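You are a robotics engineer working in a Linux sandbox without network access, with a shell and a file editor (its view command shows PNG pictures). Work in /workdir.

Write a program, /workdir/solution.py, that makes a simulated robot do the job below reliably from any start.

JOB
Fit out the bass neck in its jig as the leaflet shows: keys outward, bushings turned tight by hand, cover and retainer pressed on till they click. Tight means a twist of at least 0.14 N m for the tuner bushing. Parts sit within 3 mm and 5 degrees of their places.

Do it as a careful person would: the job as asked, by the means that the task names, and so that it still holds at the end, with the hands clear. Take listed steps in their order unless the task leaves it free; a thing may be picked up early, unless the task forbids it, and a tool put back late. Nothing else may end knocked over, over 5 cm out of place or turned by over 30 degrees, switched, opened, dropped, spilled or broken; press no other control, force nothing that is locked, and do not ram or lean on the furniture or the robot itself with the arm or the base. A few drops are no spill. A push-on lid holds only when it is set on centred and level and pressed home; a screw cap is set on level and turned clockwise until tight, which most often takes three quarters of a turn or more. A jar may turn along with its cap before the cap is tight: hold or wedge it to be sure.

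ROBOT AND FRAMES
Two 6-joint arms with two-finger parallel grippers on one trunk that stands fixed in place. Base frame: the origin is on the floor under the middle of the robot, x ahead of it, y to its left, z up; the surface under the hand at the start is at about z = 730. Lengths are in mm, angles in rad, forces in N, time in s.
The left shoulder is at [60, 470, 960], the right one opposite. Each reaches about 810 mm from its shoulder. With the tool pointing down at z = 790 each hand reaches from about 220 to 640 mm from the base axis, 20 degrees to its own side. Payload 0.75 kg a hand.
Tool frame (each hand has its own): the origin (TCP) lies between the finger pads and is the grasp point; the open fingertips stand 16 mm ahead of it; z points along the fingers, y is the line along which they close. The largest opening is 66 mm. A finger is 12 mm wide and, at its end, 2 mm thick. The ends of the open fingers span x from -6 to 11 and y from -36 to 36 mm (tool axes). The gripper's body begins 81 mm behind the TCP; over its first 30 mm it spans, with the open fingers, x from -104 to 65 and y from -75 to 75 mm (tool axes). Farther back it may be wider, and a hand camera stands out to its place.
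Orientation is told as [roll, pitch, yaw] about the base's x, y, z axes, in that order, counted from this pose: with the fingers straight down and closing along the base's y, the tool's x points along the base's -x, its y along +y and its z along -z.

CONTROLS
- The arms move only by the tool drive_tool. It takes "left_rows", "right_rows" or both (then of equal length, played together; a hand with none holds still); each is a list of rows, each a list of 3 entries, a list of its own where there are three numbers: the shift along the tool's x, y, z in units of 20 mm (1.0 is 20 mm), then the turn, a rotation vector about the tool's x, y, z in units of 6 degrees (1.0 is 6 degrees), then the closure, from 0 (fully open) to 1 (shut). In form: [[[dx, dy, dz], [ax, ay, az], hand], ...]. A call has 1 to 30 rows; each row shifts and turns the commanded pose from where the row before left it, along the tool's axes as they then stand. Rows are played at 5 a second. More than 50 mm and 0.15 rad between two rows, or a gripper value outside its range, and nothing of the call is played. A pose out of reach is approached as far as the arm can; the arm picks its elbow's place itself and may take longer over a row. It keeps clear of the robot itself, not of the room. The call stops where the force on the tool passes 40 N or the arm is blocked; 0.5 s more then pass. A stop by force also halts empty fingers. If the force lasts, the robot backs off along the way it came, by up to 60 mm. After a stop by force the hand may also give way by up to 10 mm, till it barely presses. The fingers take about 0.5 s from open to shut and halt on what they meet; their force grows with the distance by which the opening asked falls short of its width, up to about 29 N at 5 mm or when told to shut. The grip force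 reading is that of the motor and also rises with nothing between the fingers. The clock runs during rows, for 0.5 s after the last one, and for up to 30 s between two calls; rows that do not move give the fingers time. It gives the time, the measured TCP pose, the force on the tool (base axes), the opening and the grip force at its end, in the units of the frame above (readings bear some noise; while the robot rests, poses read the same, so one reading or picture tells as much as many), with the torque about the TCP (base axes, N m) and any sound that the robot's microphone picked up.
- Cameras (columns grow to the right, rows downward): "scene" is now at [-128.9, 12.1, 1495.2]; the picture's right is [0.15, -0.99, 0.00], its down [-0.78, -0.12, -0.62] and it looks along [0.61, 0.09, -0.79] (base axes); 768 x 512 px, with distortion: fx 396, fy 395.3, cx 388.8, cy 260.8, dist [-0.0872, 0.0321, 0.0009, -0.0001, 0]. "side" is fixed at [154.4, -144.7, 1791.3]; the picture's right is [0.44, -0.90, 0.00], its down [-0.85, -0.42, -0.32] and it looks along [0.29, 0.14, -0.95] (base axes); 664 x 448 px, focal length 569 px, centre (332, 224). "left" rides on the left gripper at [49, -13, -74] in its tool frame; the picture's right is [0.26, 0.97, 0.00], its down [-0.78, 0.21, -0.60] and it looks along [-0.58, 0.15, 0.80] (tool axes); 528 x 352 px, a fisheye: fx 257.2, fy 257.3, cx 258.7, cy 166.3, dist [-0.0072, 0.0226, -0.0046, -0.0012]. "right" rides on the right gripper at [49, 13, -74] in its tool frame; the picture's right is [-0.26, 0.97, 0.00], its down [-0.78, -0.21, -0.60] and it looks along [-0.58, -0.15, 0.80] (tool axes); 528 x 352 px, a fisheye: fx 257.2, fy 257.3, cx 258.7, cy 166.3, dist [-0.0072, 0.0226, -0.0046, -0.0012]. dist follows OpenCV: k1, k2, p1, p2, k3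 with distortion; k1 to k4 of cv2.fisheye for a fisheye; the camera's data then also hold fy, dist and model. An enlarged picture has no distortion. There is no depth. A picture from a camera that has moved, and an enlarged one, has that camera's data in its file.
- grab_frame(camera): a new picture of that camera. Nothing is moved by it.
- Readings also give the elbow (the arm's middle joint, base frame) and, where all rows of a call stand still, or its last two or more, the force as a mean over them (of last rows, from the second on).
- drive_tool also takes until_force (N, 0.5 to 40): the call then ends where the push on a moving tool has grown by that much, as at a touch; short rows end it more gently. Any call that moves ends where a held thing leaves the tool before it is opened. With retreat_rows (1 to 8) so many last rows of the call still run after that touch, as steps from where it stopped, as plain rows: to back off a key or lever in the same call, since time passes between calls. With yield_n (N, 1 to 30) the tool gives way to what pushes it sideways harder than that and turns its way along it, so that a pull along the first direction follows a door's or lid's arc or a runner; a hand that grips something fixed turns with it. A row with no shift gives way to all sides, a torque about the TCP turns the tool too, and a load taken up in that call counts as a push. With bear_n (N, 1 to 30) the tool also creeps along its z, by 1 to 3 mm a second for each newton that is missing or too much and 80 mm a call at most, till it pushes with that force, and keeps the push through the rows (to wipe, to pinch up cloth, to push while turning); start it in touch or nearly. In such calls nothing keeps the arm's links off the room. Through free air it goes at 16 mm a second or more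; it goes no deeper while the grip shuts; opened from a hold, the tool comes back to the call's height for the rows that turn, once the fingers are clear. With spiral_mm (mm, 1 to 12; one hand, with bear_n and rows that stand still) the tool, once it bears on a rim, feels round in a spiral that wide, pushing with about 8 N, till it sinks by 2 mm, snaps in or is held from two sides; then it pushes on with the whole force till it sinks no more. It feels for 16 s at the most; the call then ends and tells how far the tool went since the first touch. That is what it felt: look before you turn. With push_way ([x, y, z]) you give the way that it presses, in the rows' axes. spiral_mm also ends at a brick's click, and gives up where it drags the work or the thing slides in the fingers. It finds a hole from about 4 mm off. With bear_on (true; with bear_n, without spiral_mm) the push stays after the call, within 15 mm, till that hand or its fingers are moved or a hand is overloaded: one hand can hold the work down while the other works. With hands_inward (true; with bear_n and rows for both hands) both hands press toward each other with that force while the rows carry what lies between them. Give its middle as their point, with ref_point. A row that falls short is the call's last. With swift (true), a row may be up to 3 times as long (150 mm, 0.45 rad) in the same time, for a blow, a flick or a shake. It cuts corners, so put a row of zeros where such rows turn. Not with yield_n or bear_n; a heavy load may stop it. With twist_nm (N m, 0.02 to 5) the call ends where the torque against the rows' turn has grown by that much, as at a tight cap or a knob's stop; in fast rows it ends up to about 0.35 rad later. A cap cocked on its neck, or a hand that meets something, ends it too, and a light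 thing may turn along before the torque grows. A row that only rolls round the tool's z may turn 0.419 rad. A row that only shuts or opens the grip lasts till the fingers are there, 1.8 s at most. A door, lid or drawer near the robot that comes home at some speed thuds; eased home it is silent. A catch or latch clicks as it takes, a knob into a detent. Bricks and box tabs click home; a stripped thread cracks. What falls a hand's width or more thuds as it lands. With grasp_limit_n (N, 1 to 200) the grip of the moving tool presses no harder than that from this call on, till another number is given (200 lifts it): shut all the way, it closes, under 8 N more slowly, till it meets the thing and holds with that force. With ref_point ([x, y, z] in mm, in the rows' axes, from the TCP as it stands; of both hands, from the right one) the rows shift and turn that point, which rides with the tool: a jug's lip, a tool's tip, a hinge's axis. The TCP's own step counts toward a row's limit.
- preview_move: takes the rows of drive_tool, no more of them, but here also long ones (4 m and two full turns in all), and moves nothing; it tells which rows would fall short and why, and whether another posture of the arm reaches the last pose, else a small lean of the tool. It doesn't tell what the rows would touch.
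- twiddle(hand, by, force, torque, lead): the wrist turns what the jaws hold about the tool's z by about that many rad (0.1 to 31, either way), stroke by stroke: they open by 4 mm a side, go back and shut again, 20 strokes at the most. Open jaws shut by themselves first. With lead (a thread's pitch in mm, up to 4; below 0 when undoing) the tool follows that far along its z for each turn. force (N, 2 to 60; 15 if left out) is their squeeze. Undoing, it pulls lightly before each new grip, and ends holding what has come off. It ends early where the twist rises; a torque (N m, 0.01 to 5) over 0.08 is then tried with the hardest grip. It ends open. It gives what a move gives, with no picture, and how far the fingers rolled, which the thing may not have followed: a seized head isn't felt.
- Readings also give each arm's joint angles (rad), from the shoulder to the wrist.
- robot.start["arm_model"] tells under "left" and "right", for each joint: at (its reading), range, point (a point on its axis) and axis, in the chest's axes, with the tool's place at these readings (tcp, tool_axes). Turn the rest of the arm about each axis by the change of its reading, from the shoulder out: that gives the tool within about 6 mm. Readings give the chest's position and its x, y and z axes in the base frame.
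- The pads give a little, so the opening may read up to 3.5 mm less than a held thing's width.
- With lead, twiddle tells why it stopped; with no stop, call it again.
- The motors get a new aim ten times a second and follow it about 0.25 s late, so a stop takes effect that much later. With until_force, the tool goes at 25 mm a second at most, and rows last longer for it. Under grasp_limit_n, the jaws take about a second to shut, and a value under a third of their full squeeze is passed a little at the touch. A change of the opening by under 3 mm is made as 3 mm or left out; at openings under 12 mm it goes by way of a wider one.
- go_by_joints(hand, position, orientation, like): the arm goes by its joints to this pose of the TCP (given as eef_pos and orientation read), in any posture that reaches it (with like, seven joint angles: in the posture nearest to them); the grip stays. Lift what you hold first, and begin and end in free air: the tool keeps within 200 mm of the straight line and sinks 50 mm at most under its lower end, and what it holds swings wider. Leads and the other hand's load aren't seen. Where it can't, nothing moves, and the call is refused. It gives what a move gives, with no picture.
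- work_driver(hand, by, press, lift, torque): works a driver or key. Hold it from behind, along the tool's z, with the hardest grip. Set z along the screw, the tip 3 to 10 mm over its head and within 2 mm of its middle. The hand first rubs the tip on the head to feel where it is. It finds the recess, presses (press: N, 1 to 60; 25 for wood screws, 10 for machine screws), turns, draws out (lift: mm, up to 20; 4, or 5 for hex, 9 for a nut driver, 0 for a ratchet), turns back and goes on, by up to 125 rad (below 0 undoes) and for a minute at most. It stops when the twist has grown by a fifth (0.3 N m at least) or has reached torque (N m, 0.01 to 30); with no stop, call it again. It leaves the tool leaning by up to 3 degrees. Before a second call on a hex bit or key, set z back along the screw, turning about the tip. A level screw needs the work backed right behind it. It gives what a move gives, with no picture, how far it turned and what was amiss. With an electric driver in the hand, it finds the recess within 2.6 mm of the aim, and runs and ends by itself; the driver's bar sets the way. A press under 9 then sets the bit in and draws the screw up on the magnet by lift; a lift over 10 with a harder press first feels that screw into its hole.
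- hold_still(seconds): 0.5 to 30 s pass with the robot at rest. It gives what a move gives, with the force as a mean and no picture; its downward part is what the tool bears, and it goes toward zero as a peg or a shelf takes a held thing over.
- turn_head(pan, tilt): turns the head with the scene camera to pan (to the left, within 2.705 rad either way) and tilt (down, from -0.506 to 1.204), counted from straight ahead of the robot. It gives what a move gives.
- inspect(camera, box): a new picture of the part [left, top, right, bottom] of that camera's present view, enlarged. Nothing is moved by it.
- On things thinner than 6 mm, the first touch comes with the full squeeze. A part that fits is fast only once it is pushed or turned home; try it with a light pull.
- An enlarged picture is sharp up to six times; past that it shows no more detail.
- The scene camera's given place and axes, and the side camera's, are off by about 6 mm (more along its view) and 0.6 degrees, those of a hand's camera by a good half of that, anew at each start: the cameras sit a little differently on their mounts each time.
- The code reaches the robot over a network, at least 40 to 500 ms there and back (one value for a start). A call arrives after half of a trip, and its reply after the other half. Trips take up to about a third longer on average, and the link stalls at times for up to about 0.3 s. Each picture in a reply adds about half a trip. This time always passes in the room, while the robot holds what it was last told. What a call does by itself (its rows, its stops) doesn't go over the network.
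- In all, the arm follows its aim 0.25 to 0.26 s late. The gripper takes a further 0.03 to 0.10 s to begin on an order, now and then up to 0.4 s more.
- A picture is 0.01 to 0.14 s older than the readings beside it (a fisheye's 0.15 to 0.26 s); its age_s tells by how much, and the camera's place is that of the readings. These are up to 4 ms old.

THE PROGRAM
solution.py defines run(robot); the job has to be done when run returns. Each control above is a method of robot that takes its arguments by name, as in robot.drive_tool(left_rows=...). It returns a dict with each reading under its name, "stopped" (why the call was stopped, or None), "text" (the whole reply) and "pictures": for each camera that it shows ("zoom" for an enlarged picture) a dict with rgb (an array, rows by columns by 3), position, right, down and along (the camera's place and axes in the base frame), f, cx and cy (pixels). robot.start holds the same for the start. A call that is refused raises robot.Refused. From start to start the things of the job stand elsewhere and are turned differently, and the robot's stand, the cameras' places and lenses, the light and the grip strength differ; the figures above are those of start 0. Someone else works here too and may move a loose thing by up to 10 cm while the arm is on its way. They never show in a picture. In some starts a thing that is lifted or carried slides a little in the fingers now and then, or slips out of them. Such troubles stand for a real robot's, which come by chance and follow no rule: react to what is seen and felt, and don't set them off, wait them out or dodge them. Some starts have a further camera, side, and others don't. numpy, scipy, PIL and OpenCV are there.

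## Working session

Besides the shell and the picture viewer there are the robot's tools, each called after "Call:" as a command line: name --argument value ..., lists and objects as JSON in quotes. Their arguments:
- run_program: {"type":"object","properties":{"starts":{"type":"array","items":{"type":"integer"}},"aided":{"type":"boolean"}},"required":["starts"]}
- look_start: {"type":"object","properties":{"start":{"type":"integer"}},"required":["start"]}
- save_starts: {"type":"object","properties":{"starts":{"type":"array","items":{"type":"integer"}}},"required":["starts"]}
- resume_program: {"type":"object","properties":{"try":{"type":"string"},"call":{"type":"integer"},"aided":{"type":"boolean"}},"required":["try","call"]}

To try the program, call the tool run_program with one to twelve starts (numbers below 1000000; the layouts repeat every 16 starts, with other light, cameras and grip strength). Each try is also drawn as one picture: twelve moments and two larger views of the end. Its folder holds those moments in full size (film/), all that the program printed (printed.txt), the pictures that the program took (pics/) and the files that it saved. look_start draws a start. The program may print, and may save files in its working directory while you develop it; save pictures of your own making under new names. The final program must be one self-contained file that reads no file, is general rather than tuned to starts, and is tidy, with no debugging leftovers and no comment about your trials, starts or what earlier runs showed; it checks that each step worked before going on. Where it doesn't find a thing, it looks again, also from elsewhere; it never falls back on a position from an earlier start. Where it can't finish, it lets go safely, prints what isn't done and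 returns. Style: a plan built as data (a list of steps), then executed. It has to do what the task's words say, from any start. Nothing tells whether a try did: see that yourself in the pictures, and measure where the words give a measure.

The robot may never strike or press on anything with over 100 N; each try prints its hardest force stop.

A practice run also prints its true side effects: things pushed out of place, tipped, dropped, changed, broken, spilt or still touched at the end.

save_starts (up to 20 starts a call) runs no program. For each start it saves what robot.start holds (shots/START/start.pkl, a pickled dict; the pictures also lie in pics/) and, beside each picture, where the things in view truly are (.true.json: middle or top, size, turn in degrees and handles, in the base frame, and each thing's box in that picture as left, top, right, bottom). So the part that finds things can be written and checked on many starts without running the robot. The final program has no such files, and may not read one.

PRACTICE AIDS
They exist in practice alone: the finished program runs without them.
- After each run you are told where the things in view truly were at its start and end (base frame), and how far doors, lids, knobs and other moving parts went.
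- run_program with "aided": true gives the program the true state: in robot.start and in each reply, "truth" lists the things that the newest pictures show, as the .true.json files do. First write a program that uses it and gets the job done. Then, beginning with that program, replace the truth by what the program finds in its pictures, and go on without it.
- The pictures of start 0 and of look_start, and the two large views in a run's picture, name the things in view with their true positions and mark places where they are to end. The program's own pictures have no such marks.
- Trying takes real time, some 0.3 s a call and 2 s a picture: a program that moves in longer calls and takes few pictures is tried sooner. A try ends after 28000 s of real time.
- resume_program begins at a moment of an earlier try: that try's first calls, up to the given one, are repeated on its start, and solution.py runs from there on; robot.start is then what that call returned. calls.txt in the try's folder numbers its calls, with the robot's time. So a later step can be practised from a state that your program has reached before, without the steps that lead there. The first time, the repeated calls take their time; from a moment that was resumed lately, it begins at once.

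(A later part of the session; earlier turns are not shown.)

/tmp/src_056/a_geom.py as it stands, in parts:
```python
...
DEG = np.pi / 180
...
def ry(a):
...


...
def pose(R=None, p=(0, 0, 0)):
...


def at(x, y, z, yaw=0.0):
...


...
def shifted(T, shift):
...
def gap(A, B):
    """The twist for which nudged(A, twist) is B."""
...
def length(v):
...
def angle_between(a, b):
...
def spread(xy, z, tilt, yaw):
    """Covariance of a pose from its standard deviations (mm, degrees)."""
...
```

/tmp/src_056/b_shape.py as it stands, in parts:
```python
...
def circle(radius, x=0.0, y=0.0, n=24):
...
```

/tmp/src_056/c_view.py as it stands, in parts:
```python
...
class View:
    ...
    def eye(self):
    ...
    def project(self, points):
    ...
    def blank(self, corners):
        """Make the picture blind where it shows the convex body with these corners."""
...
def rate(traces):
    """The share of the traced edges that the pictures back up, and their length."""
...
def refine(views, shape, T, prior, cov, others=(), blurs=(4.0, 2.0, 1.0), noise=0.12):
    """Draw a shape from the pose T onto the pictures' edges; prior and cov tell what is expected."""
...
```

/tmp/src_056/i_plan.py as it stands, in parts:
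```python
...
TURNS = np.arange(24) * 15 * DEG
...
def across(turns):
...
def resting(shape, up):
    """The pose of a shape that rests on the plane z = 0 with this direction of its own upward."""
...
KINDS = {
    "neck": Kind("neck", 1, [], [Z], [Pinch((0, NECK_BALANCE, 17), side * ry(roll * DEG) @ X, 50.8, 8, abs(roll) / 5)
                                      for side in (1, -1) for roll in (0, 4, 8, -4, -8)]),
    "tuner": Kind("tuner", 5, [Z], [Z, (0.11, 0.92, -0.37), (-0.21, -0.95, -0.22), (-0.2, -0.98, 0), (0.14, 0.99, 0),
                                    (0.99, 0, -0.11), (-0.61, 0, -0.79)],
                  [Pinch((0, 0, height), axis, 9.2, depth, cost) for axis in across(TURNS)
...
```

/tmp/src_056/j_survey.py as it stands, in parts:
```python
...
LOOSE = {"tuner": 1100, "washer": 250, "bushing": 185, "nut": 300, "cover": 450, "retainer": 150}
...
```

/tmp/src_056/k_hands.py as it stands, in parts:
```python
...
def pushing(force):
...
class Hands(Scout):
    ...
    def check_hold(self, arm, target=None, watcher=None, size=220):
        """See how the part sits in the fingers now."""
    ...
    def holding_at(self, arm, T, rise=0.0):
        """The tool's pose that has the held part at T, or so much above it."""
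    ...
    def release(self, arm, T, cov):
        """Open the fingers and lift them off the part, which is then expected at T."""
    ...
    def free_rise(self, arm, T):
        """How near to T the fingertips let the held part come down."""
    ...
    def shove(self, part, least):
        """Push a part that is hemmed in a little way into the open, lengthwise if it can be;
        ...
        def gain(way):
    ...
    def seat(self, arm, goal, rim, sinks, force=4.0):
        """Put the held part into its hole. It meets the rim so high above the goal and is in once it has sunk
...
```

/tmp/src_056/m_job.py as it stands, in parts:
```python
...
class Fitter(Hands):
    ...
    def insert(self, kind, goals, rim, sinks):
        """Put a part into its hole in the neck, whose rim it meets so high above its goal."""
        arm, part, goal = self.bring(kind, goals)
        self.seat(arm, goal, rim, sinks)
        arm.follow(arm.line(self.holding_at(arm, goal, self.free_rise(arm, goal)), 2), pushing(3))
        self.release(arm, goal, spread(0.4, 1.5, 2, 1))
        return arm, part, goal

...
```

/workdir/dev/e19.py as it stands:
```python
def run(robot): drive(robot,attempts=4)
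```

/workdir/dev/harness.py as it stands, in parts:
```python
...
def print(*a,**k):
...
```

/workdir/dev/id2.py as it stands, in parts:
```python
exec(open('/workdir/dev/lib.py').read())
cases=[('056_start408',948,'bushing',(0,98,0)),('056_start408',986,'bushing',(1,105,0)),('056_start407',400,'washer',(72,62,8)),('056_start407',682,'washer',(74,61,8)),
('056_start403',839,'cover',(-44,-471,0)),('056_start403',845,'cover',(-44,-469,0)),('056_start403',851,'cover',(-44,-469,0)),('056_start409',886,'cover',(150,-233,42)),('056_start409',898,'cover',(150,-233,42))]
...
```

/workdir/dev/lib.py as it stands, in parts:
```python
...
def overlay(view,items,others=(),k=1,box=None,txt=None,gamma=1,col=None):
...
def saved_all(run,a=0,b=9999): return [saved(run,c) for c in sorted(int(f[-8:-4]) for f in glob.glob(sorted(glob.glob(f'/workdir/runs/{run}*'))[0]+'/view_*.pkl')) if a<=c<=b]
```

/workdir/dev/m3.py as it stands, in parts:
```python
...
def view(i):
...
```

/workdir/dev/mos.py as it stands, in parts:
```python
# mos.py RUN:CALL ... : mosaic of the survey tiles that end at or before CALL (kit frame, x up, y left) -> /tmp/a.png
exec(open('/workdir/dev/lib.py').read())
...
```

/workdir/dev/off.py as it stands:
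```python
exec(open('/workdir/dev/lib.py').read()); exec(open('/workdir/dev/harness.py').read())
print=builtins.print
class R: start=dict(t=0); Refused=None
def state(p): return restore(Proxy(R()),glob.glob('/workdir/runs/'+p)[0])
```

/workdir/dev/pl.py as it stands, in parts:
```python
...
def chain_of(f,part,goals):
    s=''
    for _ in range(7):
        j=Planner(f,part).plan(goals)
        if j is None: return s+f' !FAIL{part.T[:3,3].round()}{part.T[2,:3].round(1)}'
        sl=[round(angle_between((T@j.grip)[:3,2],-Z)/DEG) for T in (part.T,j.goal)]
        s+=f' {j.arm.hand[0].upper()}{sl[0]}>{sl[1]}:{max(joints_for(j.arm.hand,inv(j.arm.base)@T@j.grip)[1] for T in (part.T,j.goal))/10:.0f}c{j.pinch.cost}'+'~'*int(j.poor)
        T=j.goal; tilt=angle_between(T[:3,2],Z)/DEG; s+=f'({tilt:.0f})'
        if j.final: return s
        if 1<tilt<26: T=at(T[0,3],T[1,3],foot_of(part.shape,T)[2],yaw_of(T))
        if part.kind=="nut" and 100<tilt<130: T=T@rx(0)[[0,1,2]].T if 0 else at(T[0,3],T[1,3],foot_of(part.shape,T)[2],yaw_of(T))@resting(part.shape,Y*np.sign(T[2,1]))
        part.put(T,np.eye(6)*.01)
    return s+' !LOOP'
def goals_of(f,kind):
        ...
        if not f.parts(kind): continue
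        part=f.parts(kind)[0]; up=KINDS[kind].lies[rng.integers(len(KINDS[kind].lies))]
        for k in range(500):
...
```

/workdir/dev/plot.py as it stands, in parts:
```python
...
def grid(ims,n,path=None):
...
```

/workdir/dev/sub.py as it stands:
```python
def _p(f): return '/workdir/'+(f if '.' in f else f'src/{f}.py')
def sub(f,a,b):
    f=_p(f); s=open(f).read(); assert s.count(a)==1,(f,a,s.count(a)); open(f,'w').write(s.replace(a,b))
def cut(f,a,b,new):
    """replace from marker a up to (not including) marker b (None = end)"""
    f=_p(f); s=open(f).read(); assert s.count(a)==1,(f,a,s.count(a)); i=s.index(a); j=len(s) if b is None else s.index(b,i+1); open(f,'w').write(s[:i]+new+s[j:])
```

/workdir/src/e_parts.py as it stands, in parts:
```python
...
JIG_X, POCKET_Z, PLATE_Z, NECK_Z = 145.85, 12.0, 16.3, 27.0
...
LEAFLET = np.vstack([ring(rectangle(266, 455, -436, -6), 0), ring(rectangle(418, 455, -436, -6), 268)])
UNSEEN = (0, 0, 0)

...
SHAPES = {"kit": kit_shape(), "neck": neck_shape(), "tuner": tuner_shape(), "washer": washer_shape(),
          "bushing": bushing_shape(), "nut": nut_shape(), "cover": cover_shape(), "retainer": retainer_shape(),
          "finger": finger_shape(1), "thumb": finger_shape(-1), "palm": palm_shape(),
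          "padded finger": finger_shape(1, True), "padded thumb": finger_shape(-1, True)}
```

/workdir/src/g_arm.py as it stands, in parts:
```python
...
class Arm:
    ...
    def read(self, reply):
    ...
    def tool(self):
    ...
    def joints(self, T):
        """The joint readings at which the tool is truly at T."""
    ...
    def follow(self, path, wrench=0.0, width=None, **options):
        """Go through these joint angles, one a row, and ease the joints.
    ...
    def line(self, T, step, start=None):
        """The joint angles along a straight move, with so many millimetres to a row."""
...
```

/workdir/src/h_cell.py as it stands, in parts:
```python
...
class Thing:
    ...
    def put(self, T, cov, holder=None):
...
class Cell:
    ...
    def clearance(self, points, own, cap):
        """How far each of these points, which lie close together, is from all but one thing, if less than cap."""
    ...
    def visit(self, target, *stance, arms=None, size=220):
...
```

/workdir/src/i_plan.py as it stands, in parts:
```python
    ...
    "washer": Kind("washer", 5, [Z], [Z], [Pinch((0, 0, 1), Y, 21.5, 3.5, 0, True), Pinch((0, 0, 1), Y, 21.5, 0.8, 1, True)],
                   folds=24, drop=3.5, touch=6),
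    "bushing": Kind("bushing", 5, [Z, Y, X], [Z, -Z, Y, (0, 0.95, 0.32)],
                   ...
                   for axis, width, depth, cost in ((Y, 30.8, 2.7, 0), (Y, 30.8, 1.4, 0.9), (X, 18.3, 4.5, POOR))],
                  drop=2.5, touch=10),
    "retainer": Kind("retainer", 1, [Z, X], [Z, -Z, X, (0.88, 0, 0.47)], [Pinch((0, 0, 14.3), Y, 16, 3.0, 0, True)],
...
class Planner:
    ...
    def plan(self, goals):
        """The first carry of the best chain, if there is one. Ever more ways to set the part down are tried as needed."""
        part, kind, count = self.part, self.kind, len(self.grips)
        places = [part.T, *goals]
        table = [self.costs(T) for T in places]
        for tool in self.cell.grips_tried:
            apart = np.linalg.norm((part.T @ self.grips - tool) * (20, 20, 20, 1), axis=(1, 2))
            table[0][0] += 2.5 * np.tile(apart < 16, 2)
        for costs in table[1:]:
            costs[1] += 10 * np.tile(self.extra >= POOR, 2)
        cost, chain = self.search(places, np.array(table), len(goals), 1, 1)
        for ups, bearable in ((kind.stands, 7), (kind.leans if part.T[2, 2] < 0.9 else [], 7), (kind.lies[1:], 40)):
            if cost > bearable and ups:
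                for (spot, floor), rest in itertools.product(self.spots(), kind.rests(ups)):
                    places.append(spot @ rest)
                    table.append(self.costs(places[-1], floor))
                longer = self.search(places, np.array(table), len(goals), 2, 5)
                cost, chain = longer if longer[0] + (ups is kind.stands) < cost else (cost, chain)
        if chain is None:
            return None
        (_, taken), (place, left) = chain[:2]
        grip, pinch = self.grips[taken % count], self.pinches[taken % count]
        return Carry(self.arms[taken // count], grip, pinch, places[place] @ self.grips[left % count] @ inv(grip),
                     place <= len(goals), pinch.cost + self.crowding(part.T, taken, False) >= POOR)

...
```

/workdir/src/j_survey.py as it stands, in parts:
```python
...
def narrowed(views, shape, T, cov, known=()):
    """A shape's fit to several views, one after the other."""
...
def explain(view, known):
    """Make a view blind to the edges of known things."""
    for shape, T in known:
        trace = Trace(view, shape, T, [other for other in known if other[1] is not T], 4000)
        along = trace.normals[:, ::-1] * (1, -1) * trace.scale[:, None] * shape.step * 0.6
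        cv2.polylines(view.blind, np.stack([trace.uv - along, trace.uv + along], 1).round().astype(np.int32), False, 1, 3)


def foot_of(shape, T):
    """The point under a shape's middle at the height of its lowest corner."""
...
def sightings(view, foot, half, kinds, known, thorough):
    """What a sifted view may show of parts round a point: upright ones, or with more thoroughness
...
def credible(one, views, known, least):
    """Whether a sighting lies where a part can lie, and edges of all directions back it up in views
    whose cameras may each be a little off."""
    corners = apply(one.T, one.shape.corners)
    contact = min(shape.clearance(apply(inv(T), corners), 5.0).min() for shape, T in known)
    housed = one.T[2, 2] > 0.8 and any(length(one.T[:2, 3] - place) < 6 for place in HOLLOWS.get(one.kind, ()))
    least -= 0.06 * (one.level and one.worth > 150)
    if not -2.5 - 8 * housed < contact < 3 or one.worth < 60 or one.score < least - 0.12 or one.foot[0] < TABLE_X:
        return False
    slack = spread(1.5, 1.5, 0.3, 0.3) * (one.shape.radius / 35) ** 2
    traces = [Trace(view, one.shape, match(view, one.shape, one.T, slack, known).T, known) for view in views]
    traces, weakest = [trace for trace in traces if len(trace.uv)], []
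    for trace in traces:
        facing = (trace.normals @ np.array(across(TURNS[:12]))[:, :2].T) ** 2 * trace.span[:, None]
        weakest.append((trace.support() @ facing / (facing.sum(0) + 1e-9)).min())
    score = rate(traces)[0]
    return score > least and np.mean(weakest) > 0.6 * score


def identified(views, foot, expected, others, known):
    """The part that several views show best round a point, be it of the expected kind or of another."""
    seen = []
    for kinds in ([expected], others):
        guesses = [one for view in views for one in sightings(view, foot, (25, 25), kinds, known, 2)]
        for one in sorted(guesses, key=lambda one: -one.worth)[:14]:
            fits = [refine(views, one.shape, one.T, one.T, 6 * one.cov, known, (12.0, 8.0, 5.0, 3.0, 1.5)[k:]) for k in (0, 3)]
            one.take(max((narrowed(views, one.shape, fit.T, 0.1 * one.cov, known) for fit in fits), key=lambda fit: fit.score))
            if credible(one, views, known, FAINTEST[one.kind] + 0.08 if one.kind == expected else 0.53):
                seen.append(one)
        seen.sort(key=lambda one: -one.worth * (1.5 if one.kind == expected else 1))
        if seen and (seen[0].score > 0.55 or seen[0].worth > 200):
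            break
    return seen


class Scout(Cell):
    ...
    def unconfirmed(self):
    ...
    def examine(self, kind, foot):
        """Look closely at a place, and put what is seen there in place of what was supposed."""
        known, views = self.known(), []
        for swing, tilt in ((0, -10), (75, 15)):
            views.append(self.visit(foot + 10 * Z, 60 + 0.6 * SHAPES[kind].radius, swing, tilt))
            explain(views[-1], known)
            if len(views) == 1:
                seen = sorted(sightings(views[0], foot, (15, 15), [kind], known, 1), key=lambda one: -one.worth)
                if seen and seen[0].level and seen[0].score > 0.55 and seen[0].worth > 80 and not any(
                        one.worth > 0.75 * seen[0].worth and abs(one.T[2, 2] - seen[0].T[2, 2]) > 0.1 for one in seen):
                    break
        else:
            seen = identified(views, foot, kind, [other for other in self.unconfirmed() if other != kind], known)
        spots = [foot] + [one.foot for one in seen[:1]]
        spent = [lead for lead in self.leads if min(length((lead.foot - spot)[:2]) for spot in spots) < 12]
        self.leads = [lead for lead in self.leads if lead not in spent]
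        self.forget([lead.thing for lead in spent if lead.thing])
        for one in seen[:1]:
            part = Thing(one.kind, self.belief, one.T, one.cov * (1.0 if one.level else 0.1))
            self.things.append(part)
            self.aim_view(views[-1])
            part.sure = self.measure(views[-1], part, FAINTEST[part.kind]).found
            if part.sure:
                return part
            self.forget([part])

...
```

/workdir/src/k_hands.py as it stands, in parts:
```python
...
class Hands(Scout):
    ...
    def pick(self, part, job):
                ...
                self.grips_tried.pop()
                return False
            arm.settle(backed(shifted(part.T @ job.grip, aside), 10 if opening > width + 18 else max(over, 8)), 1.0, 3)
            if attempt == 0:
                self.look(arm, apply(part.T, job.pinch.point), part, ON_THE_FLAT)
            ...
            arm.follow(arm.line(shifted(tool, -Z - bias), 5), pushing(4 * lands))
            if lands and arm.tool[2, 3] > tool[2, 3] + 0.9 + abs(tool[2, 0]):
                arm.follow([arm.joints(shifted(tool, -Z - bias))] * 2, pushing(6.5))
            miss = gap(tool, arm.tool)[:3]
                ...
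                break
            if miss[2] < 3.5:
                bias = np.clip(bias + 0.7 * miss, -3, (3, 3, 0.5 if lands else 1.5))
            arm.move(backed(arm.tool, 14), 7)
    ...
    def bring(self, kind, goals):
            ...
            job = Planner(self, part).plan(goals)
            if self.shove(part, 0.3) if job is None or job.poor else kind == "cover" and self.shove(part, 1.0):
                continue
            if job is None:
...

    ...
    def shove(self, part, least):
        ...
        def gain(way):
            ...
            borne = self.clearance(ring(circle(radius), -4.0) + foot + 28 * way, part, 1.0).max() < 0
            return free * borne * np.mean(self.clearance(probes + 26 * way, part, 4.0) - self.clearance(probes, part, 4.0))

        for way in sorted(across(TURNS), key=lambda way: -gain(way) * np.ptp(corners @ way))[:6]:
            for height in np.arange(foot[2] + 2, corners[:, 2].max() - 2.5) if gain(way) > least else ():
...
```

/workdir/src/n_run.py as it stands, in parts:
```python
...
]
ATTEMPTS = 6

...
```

```bash
cd /workdir; cat > /tmp/t4.py <<'E'
exec(open('/workdir/dev/lib.py').read())
ims=[]
for run,c,kind,foot in [('056_start407',400,'washer',(72,62,8)),('056_start407',682,'washer',(74,61,8))]:
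    vs=[v for v in saved_all(run,c-4,c)][-2:]
    known=[(SHAPES[k],T) for k,T,sure,f in vs[0].things if sure or k not in LOOSE]
    for v in vs: explain(v,known)
    G=sorted([o for v in vs for o in sightings(v,np.array(foot,float),(25,25),[kind],known,2)],key=lambda o:-o.worth)
    for g in G[:16]: print(vs.index(g.view),g.T[:3,3].round(1),g.T[:3,2].round(2),round(g.score,2),round(g.worth))
    best=None
    for tilt in (50,60,70,80):
      for yaw in range(-40,41,20):
        for x in (76,80,84):
          T=at(x,62,0,yaw*DEG)@pose(ry(tilt*DEG),(0,0,11*np.sin(tilt*DEG)+1))
          f=refine(vs,SHAPES[kind],T,T,spread(4,4,15,15),known,(8.,5.,3.,1.5))
          if best is None or f.score>best.score: best=f
    f=narrowed(vs,SHAPES[kind],best.T,spread(1,1,2,2),known); print(f.T.round(2),f.score,f.span)
    for v in vs:
        u=v.project(np.array(foot)+0*Z); box=(*(u-90),*(u+90))
        ims+=[overlay(v,[(SHAPES[kind],f.T)],known,k=2,box=box)]
        im=v.rgb[...,::-1].copy()
        for y in range(0,141,20):
            for z in (0,12):
                u=v.project(np.array([108.25,y,z])).astype(int); cv2.circle(im,tuple(u),2,(0,0,255),-1)
                if z: cv2.putText(im,str(y),tuple(u),0,.5,(0,255,255))
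        ims.append(cv2.resize(im,(360,360)))
grid(ims,4,'/tmp/a.png')
E
python3 /tmp/t4.py
```

```text
0 [101.1  67.9   8.7] [0.85 0.01 0.52] 0.72 87
0 [100.4  81.8   9.8] [ 0.86 -0.01  0.52] 0.69 85
0 [101.5  55.4   8.8] [ 0.83 -0.01  0.56] 0.54 59
0 [70.2 64.9  7.3] [0.14 0.26 0.96] 0.37 44
0 [75.5 62.4  9.6] [0.74 0.12 0.66] 0.41 40
0 [68.7 65.8 10.3] [0.16 0.32 0.94] 0.35 40
0 [72.3 64.5  6.3] [-0.76  0.24  0.61] 0.36 36
1 [105.9  79.   -2. ] [ 0.67 -0.01  0.74] 0.55 34
0 [100.6  71.4   9.4] [0.85 0.02 0.52] 0.55 30
0 [102.3  61.4   5.6] [0.84 0.16 0.51] 0.41 29
0 [101.6  76.    7.2] [ 0.79 -0.14  0.59] 0.39 28
1 [71.8 60.5  5.5] [ 0.28 -0.02  0.96] 0.37 28
0 [71.  65.1  7.9] [-0. -0.  1.] 0.31 27
1 [69.4 58.1 11.3] [0.78 0.07 0.62] 0.43 25
0 [102.1  47.3   8.8] [0.91 0.02 0.41] 0.38 24
0 [101.   80.3   7.1] [0.85 0.15 0.5 ] 0.44 23
[[ 0.64  0.12  0.76 77.96]
 [-0.21  0.98  0.02 60.92]
 [-0.74 -0.17  0.65  5.38]
 [ 0.    0.    0.    1.  ]] 0.45286560133494724 294.9091177618852
0 [102.9  78.3   5.9] [ 0.83 -0.03  0.55] 0.5 50
0 [70.7 65.1  7.9] [-0.   -0.01  1.  ] 0.36 48
0 [70.6 65.2  8.3] [-0.07 -0.12  0.99] 0.36 41
0 [71.  64.9  7.1] [ 0.02 -0.02  1.  ] 0.35 39
0 [103.1  55.1   5.3] [ 0.84 -0.    0.54] 0.63 38
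0 [102.7  47.8   5.8] [0.84 0.   0.54] 0.61 37
1 [106.7  61.5  -2.6] [0.66 0.   0.75] 0.54 35
0 [101.   44.8  10.4] [ 0.81 -0.19  0.56] 0.39 27
0 [73.  63.8  3.7] [-0.42  0.38  0.83] 0.33 27
0 [103.1  63.7   5.1] [0.84 0.03 0.54] 0.5 25
0 [72.4 64.3  6.4] [-0.77  0.39  0.51] 0.34 24
1 [70.3 60.2  8.3] [0.84 0.18 0.51] 0.43 23
1 [74.2 61.4  3. ] [ 0.24 -0.07  0.97] 0.36 23
1 [101.7  82.2   9.6] [0.74 0.05 0.67] 0.37 22
1 [69.7 60.   8.7] [0.85 0.19 0.49] 0.41 22
1 [107.9  76.7   7. ] [ 0.61 -0.    0.79] 0.42 22
[[ 0.65 -0.22  0.73 76.18]
 [ 0.26  0.96  0.06 62.38]
 [-0.71  0.15  0.69  8.37]
 [ 0.    0.    0.    1.  ]] 0.4476033646162001 348.57077943296173
```

View /tmp/a.png

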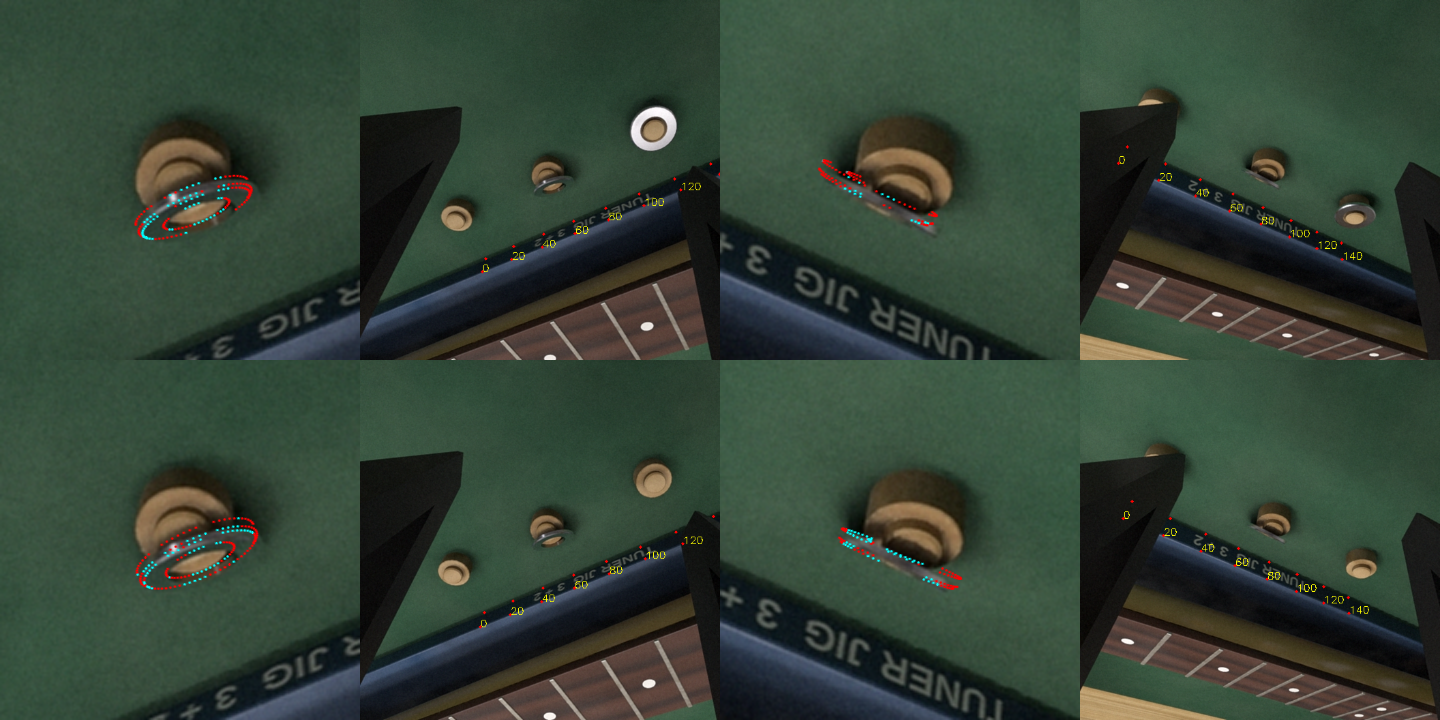

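```bash
cd /workdir; python3 - <<'E'
exec(open('/workdir/dev/sub.py').read())
sub('e_parts','''UNSEEN = (0, 0, 0)''','''LABEL = np.array([(JIG_X - 37.6, y, z) for y in (31, 106) for z in (2, 10)])
UNSEEN = (0, 0, 0)''')
sub('j_survey','''    """Make a view blind to the edges of known things."""
''','''    """Make a view blind to the edges of known things and to the jig's lettering."""
    view.blank(LABEL)
''')
sub('j_survey','''    score = rate(traces)[0]
    return score > least and np.mean(weakest) > 0.6 * score
''','''    score, backers = rate(traces)[0], sum(rate([trace])[0] > least - 0.13 for trace in traces)
    return score > least and backers >= min(2, len(traces)) and np.mean(weakest) > 0.6 * score
''')
cut('j_survey','''        known, views = self.known(), []
        for swing, tilt in ((0, -10), (75, 15)):''','''        spots = [foot]''','''        known, views = self.known(), []
        for swing, tilt in ((0, -10), (75, 15), (-50, -30)):
            views.append(self.visit(foot + 10 * Z, 60 + 0.6 * SHAPES[kind].radius, swing, tilt))
            explain(views[-1], known)
            seen = (identified(views, foot, kind, [other for other in self.unconfirmed() if other != kind], known)
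                    if len(views) > 1 else plain(views[0], foot, kind, known))
            if seen:
                break
''')
sub('j_survey','''def identified(views''','''def plain(view, foot, kind, known):
    """The sighting of a part that one view shows beyond doubt to rest on a level place near a point, if there is one."""
    seen = sorted(sightings(view, foot, (15, 15), [kind], known, 1), key=lambda one: -one.worth)
    return [best for best in seen[:1] if best.level and best.score > 0.55 and best.worth > 80 and not any(
        one.worth > 0.75 * best.worth and abs(one.T[2, 2] - best.T[2, 2]) > 0.1 for one in seen)]


def identified(views''')
# pick
sub('i_plan','folds=24, drop=3.5, touch=6)','folds=24, drop=3.5, touch=12)')
cut('k_hands','''            if lands and arm.tool[2, 3] > tool''','''            if miss[2] < 3.5:''','''            if lands and arm.force[2] < 4:
                arm.follow([arm.joints(shifted(tool, -2 * Z - bias))] * 2, pushing(6))
            miss = gap(tool, arm.tool)[:3]
            closing = miss @ tool[:3, 1]
            highest = 1.4 + abs(tool[2, 0]) if lands else 1.0 if arm.force[2] > 5 else 1.5 + 0.3 * attempt
            if (abs(closing) < 2.3 + 0.4 * attempt and length((miss - closing * tool[:3, 1])[:2]) < 2.2 + 0.2 * attempt
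                    and -3.2 < miss[2] < highest):
                break
''')
sub('k_hands','bias = np.clip(bias + 0.7 * miss, -3, (3, 3, 0.5 if lands else 1.5))','bias = np.clip(bias + 0.7 * miss, (-3, -3, -1), (3, 3, 0.5 if lands else 1.5))')
sub('i_plan','table[0][0] += 2.5 * np.tile(apart < 16, 2)','table[0][0] += np.tile(1.5 * (apart < 16) + 1.5 * (apart < 5), 2)')
sub('n_run','ATTEMPTS = 6','ATTEMPTS = 10')
# shove
sub('k_hands','''            return free * borne * np.mean(self.clearance(probes + 26 * way, part, 4.0) - self.clearance(probes, part, 4.0))

        for way in sorted(across(TURNS), key=lambda way: -gain(way) * np.ptp(corners @ way))[:6]:''','''            more = np.mean(self.clearance(probes + 26 * way, part, 4.0) - self.clearance(probes, part, 4.0))
            return more if free and borne else -np.inf

        for way in sorted(across(TURNS), key=lambda way: -(gain(way) + 0.1) * np.ptp(corners @ way))[:6]:''')
sub('k_hands','''            if self.shove(part, 0.3) if job is None or job.poor else kind == "cover" and self.shove(part, 1.0):
''','''            least = -0.3 if job is None else 0.3 if job.poor else 1.0 if kind == "cover" else None
            if least and kind in LOOSE and self.shove(part, least):
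''')
E
(python3 dev/id2.py 0 > /tmp/i0.txt 2>&1 & python3 dev/id2.py 1 > /tmp/i1.txt 2>&1; wait; cat /tmp/i0.txt /tmp/i1.txt | sed 's/np.float64//g' | grep -A1 "^056"); python3 dev/pl.py cover 14 1
```

```text
056_start408 948 bushing -> [(array([  2.5, 108.4,   9.9]), array([-0.,  1.,  0.]))] 8s
   bushing [  2.5 108.4   9.9] [-0.  1.  0.] foot 0.4 lvl True s 0.42 w 180 per [(0.35), (0.47)] True
--
056_start407 400 washer -> [] 4s
   washer [104.8  51.1  -0.6] [ 0.11 -0.83  0.54] foot -9.7 lvl False s 0.68 w 81 per [(0.69), (0.46)] False
--
056_start403 839 cover -> [(array([ -43.6, -470.1,    0.3]), array([ 0.03, -0.01,  1.  ]))] 8s
   cover [ -43.  -469.3    0.2] [ 0.12 -0.01  0.99] foot -0.2 lvl False s 0.64 w 237 per [(0.6), (0.55)] True
--
056_start403 851 cover -> [(array([ -43.6, -470. ,    0.3]), array([ 0.03, -0.  ,  1.  ]))] 8s
   cover [ -42.8 -469.     0.1] [ 0.15 -0.01  0.99] foot -0.4 lvl False s 0.62 w 228 per [(0.59), (0.52)] True
--
056_start409 898 cover -> [(array([ 150. , -233.3,   52.2]), array([ 0.05,  0.  , -1.  ]))] 8s
   cover [ 150.4 -233.    36.3] [-0.04  0.01  1.  ] foot 36.1 lvl False s 0.70 w 270 per [(0.69), (0.62)] False
--
056_start408 986 bushing -> [(array([  2.5, 108.4,   9.7]), array([-0.01,  1.  ,  0.01]))] 9s
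   bushing [  2.5 108.5   9.6] [ 0.02 -1.    0.01] foot 0.1 lvl False s 0.46 w 164 per [(0.39), (0.49)] True
--
056_start407 682 washer -> [] 8s
   washer [77.8 62.5  4.9] [ 0.07 -0.7   0.71] foot -2.6 lvl False s 0.48 w 75 per [(0.44), (0.52)] False
--
056_start403 845 cover -> [(array([ -43.6, -470. ,    0.2]), array([ 0.03, -0.  ,  1.  ]))] 8s
   cover [ -42.6 -469.     0.1] [ 0.16 -0.02  0.99] foot -0.5 lvl False s 0.60 w 216 per [(0.6), (0.49)] True
--
056_start409 886 cover -> [(array([ 150. , -233.3,   52.6]), array([ 0.05,  0.  , -1.  ]))] 9s
   cover [ 150.4 -232.9   36.4] [-0.04  0.04  1.  ] foot 36.0 lvl False s 0.67 w 236 per [(0.68), (0.64)] False
L7 [  -9. -284.    2.] up[0.6 0.  0.8] yaw82  R11>30:41c0(0) R20>20:54c0(0) 4s
L0 [ 99. -65.   3.] up[0.8 0.1 0.5] yaw26  R33>25:54c0~(0) R25>25:56c0(0) 3s
L14 [ -5. -74.   3.] up[0.8 0.1 0.5] yaw-153  L23>35:45c0(0) L25>25:56c0(0) 2s
L7 [ -26. -197.    8.] up[1.  0.2 0. ] yaw-18  R10>13:41c0(72) R37>35:43c0(0) R20>20:54c0(0) 4s
L5 [ -20. -115.    8.] up[1.  0.2 0. ] yaw-15  R14>8:45c0(72) R37>35:44c0(0) R15>15:52c0(0) 4s
L9 [ -46. -198.    3.] up[0.8 0.1 0.5] yaw-71  R23>35:42c0(0) R10>10:51c0(0) 2s
L7 [ 226. -126.   10.] up[-0. -0. -1.] yaw-5  !FAIL[ 226. -126.   10.][ 0.  0. -1.] 4s
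L10 [  18. -121.    8.] up[1.  0.2 0. ] yaw25  R14>8:45c0(72) R37>35:35c0(0) R10>10:53c0(0) 7s
L2 [  43. -181.    3.] up[-0.8  0.1  0.5] yaw72  R14>45:46c0(0) 0s
L10 [  25. -408.    3.] up[0.8 0.1 0.5] yaw103  R33>25:44c0(0) R10>10:53c0(0) 3s
L12 [ -17. -363.   10.] up[-0. -0. -1.] yaw114  !FAIL[ -17. -363.   10.][ 0.  0. -1.] 5s
L14 [ 244. -148.    2.] up[0.6 0.  0.8] yaw-43  !FAIL[ 244. -148.    2.][0.6 0.  0.8] 5s
L5 [ -13. -244.    8.] up[-1.   0.2  0. ] yaw-45  R31>60:44c0.9(0) 2s
L12 [ -8. -72.   2.] up[0.6 0.  0.8] yaw161  R4>45:57c0(0) R25>25:56c0(0) 2s
```

```bash
cd /workdir; python3 - <<'E'
exec(open('/workdir/dev/sub.py').read())
sub('i_plan','''                  drop=2.5, touch=10),''','''                  leans=[(0.97, 0.16, -0.17), (-0.97, 0.16, -0.17)], drop=2.5, touch=10),''')
sub('dev/pl.py','''        part.put(T,np.eye(6)*.01)
    return s+''','''        if part.kind=="cover" and 95<tilt<110: T=at(T[0,3],T[1,3],foot_of(part.shape,T)[2])@(lambda U:at(0,0,0,np.arctan2(T[1,1],T[0,1])-np.arctan2(U[1,1],U[0,1]))@U)(resting(part.shape,(np.sign(T[2,0]),.16,0)))
        part.put(T,np.eye(6)*.01)
    return s+''')
sub('dev/pl.py',"up=KINDS[kind].lies[rng.integers(len(KINDS[kind].lies))]","up=KINDS[kind].lies[int(os.environ.get('U',rng.integers(len(KINDS[kind].lies))))]")
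E
(U=1 python3 dev/pl.py cover 6 1 > /tmp/i0.txt 2>&1 & U=1 python3 dev/pl.py cover 6 2 > /tmp/i1.txt 2>&1; wait; cat /tmp/i0.txt /tmp/i1.txt)
```

```text
L7 [ -10. -287.   10.] up[-0. -0. -1.] yaw82  R45>36:42c0.9(100) R17>3:40c0(72) R37>35:51c0(0) 11s
L0 [  33. -379.   10.] up[-0. -0. -1.] yaw29  R0>0:43c0.9(180) R35>46:44c0.9(100) R13>8:42c0(72) R32>40:53c0(0) 28s
L6 [  88. -416.   10.] up[-0. -0. -1.] yaw-103  R50>31:40c0.9(100) R36>55:47c0.9(0) R30>30:56c0(0) 9s
L12 [  92. -336.   10.] up[-0. -0. -1.] yaw3  R50>31:41c0.9(100) R13>8:43c0(72) R32>40:53c0(0) 10s
L6 [  35. -358.   10.] up[-0. -0. -1.] yaw-104  R0>0:43c0.9(180) R35>46:45c0.9(100) R10>13:46c0(72) R32>40:54c0(0) 41s
L14 [  95. -100.   10.] up[-0. -0. -1.] yaw170  L50>31:42c0.9(100) L13>8:39c0(72) L37>35:44c0(0) L25>25:56c0(0) 15s
L13 [  40. -131.   10.] up[-0. -0. -1.] yaw37  R35>46:48c0.9(100) R10>13:47c0(72) R32>40:55c0(0) 17s
L15 [ -33. -336.   10.] up[-0. -0. -1.] yaw-96  R35>46:50c0.9(100) L22>2:49c0(72) L37>35:50c0(0) 11s
L11 [  67. -369.   10.] up[-0. -0. -1.] yaw139  !FAIL[  67. -369.   10.][ 0.  0. -1.] 15s
L14 [ 45. -89.  10.] up[-0. -0. -1.] yaw-171  L35>46:44c0.9(100) L36>55:46c0.9(0) L25>25:56c0(0) 8s
L7 [  11. -104.   10.] up[-0. -0. -1.] yaw-87  L35>46:53c0.9(100) R17>3:51c0(72) R37>35:51c0(0) 8s
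L7 [ 107. -358.   10.] up[-0. -0. -1.] yaw40  R35>46:36c0.9(100) R13>8:45c0(72) R37>35:51c0(0) 8s
```

```bash
cd /workdir; dev/lf 056_start403 828 901 200 | head -70; dev/lf 056_start409 850 921 200 | head -50
```

```text
[828] push [-0.91 -0.89 2.18] F [-1.8 -3.1 1.6] w 3.9 Mz 0.03
[829] push [-0.54 -0.09 2.08] F [-1.92 -2.74 4.36] w 3.9 Mz -0.01
[830] push [-1.25 -1.63 2.67] F [-2.9 -5.2 1.7] w 3.9 Mz -0.00
[831] push [0.38 -0.67 2.02] F [3.21 5.41 6.79] w 3.9 Mz 0.04
[832] push [0.48 0.09 0.94] F [-0.4 -0.4 2.9] w 3.9 Mz 0.03
[833] grip 13 -> 13.0 0.3
[835] look r kit:0.81/193 neck:0.89/640 nut:0.78/745 d[0.06 0.50 0.78 | 2.0 0.4 0.3]
#### step 19 press the cover on call 835 t 2197.9
[839] examine cover [-44. -471. -0.] -> 'cover',([-43.9,-469.4,15.9]),([0.02,0. ,-1.]),19)] ['cover:0.59/354'] calls 4
plan: none
Could not press the cover on: no way is seen to carry the cover.
!! at call 839
[840] grip 66 -> 65.9 0.0
[845] examine cover [-44. -469. 0.] -> 'cover',([-44. ,-469.3,15.8]),([0.01,0. ,-1.]),39)] ['cover:0.57/355'] calls 4
#### step 19 press the cover on call 845 t 2228.6
plan: none
Could not press the cover on: no way is seen to carry the cover.
!! at call 845
[846] grip 66 -> 65.9 0.0
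[851] examine cover [-44. -469. 0.] -> 'cover',([-43.6,-469.9,0.3]),([0.03,-0.01,1.]),43)] ['cover:0.60/348'] calls 4
#### step 19 press the cover on call 851 t 2248.6
[851] t=2248.6 plan cover right final=False from [-44. -470. 0.] to [0. -260. 0.] tilt -8 -10 st [269,444] w=30.8 d=2.7 poor=False
[853] look r kit:0.97/278 cover:0.74/521
[855] look r kit:0.97/200 cover:0.71/588
[856] push [-0.18 -0.74 0.19] F [-0.5 -0.5 -1.2] w 51.0 Mz 0.00
[857] grip 0 -> 30.2 8.6
[859] look r kit:0.97/206 cover:0.73/534 d[0.85 0.29 0.38 | 2.2 -2.8 0.2]
[860] grip 0 -> 29.7 27.0
[862] look r cover:0.90/498 d[-1.03 0.45 1.72 | 0.5 9.3 0.1]
[864] grip 39 -> 38.6 0.1
[866] look r cover:0.74/521 d[1.17 0.10 0.00 | 0.0 0.0 0.5]
[866] t=2283.1 plan cover right final=True from [3. -260. 1.] to [145. -162. 36.] tilt 20 20 st [390,548] w=30.8 d=2.7 poor=False
[868] look r kit:0.67/477 neck:0.98/200 cover:0.66/588
[871] look r kit:0.68/408 cover:0.67/617
[872] push [0.16 1.67 -0.04] F [-0.3 1.2 -0.6] w 50.7 Mz 0.04
[873] grip 0 -> 30.2 8.8
[875] look r kit:0.62/346 cover:0.84/524 d[1.36 0.26 0.34 | 1.1 -1.5 -2.0]
[876] grip 0 -> 29.7 27.8
[878] look r neck:0.77/855 cover:0.84/520
[882] look r neck:0.74/834 cover:0.74/518
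[884] push [0.64 -0.53 -0.04] F [-0.3 0. 4.1] w 29.7 Mz -0.02
[885] push [0.66 -0.53 0.18] F [3.9 6.2 5.] w 29.7 Mz -0.01
[886] grip 39 -> 37.9 0.2
[888] look r neck:0.72/831 cover:0.66/516 d[1.92 -1.45 4.17 | -8.0 -26.3 -1.7]
Could not press the cover on: the cover is not in its hole.
!! at call 888
[889] grip 40 -> 38.6 0.0
#### step 19 press the cover on call 890 t 2331.8
[890] t=2331.8 plan cover left final=False from [147. -164. 40.] to [-0. -180. 0.] tilt -10 20 st [574,490] w=30.8 d=1.4 poor=False
[895] look l kit:0.89/361 neck:0.73/765 cover:0.62/553 d[-0.35 0.69 -0.48 | 4.6 6.4 2.5]
[899] look l kit:0.88/253 neck:0.76/690 cover:0.62/595 d[-0.22 0.10 -0.13 | 0.6 4.9 -0.5]
Could not press the cover on: a place is out of reach.
!! at call 899
[900] grip 40 -> 40.5 0.0
!! gave up at step 19 call 901
== done 16:732 17:807 18:835 t 2370.3
[851] look r kit:0.67/331 neck:0.76/1142 nut:0.74/822
[853] push [-0.14 0.33 -0.48] F [1. 0.5 2.5] w 43.9 Mz 0.06
[854] push [0.1 0.29 -0.12] F [2.4 0.1 6.] w 43.9 Mz -0.01
[855] grip 53 -> 52.8 0.1
[857] look r kit:0.78/437 neck:0.77/1135 nut:0.81/731 d[-0.07 -0.11 0.80 | -2.9 -0.4 -0.0]
#### step 19 press the cover on call 857 t 2156.1
[861] examine cover [-9. -482. 1.] -> 'cover',([-7.8,-482.6,0.7]),([-0.03,0.01,1.]),-174)] ['cover:0.71/353'] calls 4
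[861] t=2166.5 plan cover right final=True from [-8. -483. 1.] to [145. -162. 36.] tilt -8 -10 st [301,490] w=30.8 d=1.4 poor=False
[863] look r kit:0.94/242 cover:0.78/503 d[-0.39 -0.08 0.07 | -0.3 2.3 0.2]
[867] look r kit:0.96/255 cover:0.81/582
[868] push [-0.55 0.69 2.16] F [-6.5 -0.2 8.8] w 37.8 Mz 0.11
[869] grip 0 -> 30.2 9.2
[871] look r kit:0.95/185 cover:0.91/498 d[0.30 0.17 0.75 | -0.5 3.7 -0.1]
[872] grip 0 -> 29.6 32.4
Could not press the cover on: stopped in row 26 (right hand): the held thing left the tool; the commanded pose is now the measured one.
!! at call 873
[874] grip 12 -> 12.0 0.0
[880] examine cover [143. -180. 42.] -> [] ['neck:0.80/1364'] calls 5
#### step 19 press the cover on call 880 t 2214.3
[886] examine cover [150. -233. 42.] -> 'cover',([150.3,-233. ,52.6]),([0.04,0. ,-1.]),-146)] ['cover:0.66/271'] calls 4
plan: none
Could not press the cover on: no way is seen to carry the cover.
!! at call 886
[887] grip 66 -> 65.9 0.0
[892] examine cover [150. -233. 42.] -> 'cover',([150.2,-233. ,52.6]),([0.04,0.01,-1.]),-166)] ['cover:0.59/234'] calls 4
#### step 19 press the cover on call 892 t 2252.0
plan: none
Could not press the cover on: no way is seen to carry the cover.
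!! at call 892
[893] grip 66 -> 65.9 0.1
[898] examine cover [150. -233. 42.] -> 'cover',([150.7,-237. ,39.3]),([0.04,0.01,1.]),-133)] ['cover:0.63/244 d[2.39 -2.80 -0.02 | 0.0 -0.2 0.1]'] calls 4
#### step 19 press the cover on call 898 t 2272.6
[898] t=2272.6 plan cover right final=False from [151. -237. 39.] to [0. -100. 0.] tilt 11 10 st [486,433] w=18.3 d=4.5 poor=True
[900] look r neck:0.95/714 cover:0.66/611 d[-1.42 4.47 -0.05 | -0.2 0.2 1.3]
[902] look r neck:0.86/590 cover:0.62/606
[903] push [-0.96 -0.33 2.11] F [-5.9 -2.5 9.] w 27.4 Mz 0.02
[904] push [-0.88 -0.3 1.98] F [1.34 1.68 10.91] w 27.6 Mz 0.02
[905] grip 0 -> 18.2 8.9
[907] look r neck:0.92/709 cover:0.70/480 d[0.75 -0.41 -0.47 | 1.8 1.3 -2.7]
[909] look r cover:0.81/480
[911] grip 27 -> 27.2 0.0
[913] look r cover:0.76/540 d[-0.35 -1.22 -0.04 | -0.0 -0.0 0.0]
[913] t=2312.9 plan cover right final=True from [-0. -102. 0.] to [145. -162. 36.] tilt 10 10 st [438,496] w=30.8 d=2.7 poor=False
[915] look r cover:0.65/571 d[-3.02 2.34 -0.01 | 0.0 0.1 0.3]
[917] look r cover:0.64/592
[918] push [0.23 -0.21 -0.1] F [1. 1.7 -0.9] w 51.1 Mz -0.01
Could not press the cover on: stopped in row 4 (right hand): the held thing left the tool; the commanded pose is now the measured one.
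!! at call 919
[920] grip 33 -> 32.7 0.1
!! gave up at step 19 call 921
```

```bash
cd /workdir; python3 - <<'E'
exec(open('/workdir/dev/sub.py').read())
cut('m_job','''        self.seat(arm, goal, rim, sinks)
''','''        self.release(arm, goal, spread(0.4, 1.5, 2, 1))''','''        for _ in range(3):
            self.seat(arm, goal, rim, sinks)
            arm.follow(arm.line(self.holding_at(arm, goal, self.free_rise(arm, goal)), 2), pushing(3))
            self.check_hold(arm, goal[:3, 3] + rim * Z)
            if length(gap(goal, part.T)[:2]) < 2.2 and angle_between(goal[:3, 2], part.T[:3, 2]) < 12 * DEG:
                break
''')
E
sed -n '/def insert/,/def fit_nut/p' src/m_job.py; echo 'def run(robot): drive(robot,attempts=6)' > dev/e19.py; dev/mk dev/e19.py; cp -r src /tmp/src_059
```

```text
    def insert(self, kind, goals, rim, sinks):
        """Put a part into its hole in the neck, whose rim it meets so high above its goal."""
        arm, part, goal = self.bring(kind, goals)
        for _ in range(3):
            self.seat(arm, goal, rim, sinks)
            arm.follow(arm.line(self.holding_at(arm, goal, self.free_rise(arm, goal)), 2), pushing(3))
            self.check_hold(arm, goal[:3, 3] + rim * Z)
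            if length(gap(goal, part.T)[:2]) < 2.2 and angle_between(goal[:3, 2], part.T[:3, 2]) < 12 * DEG:
                break
        self.release(arm, goal, spread(0.4, 1.5, 2, 1))
        return arm, part, goal

    def fit_nut(self):
```

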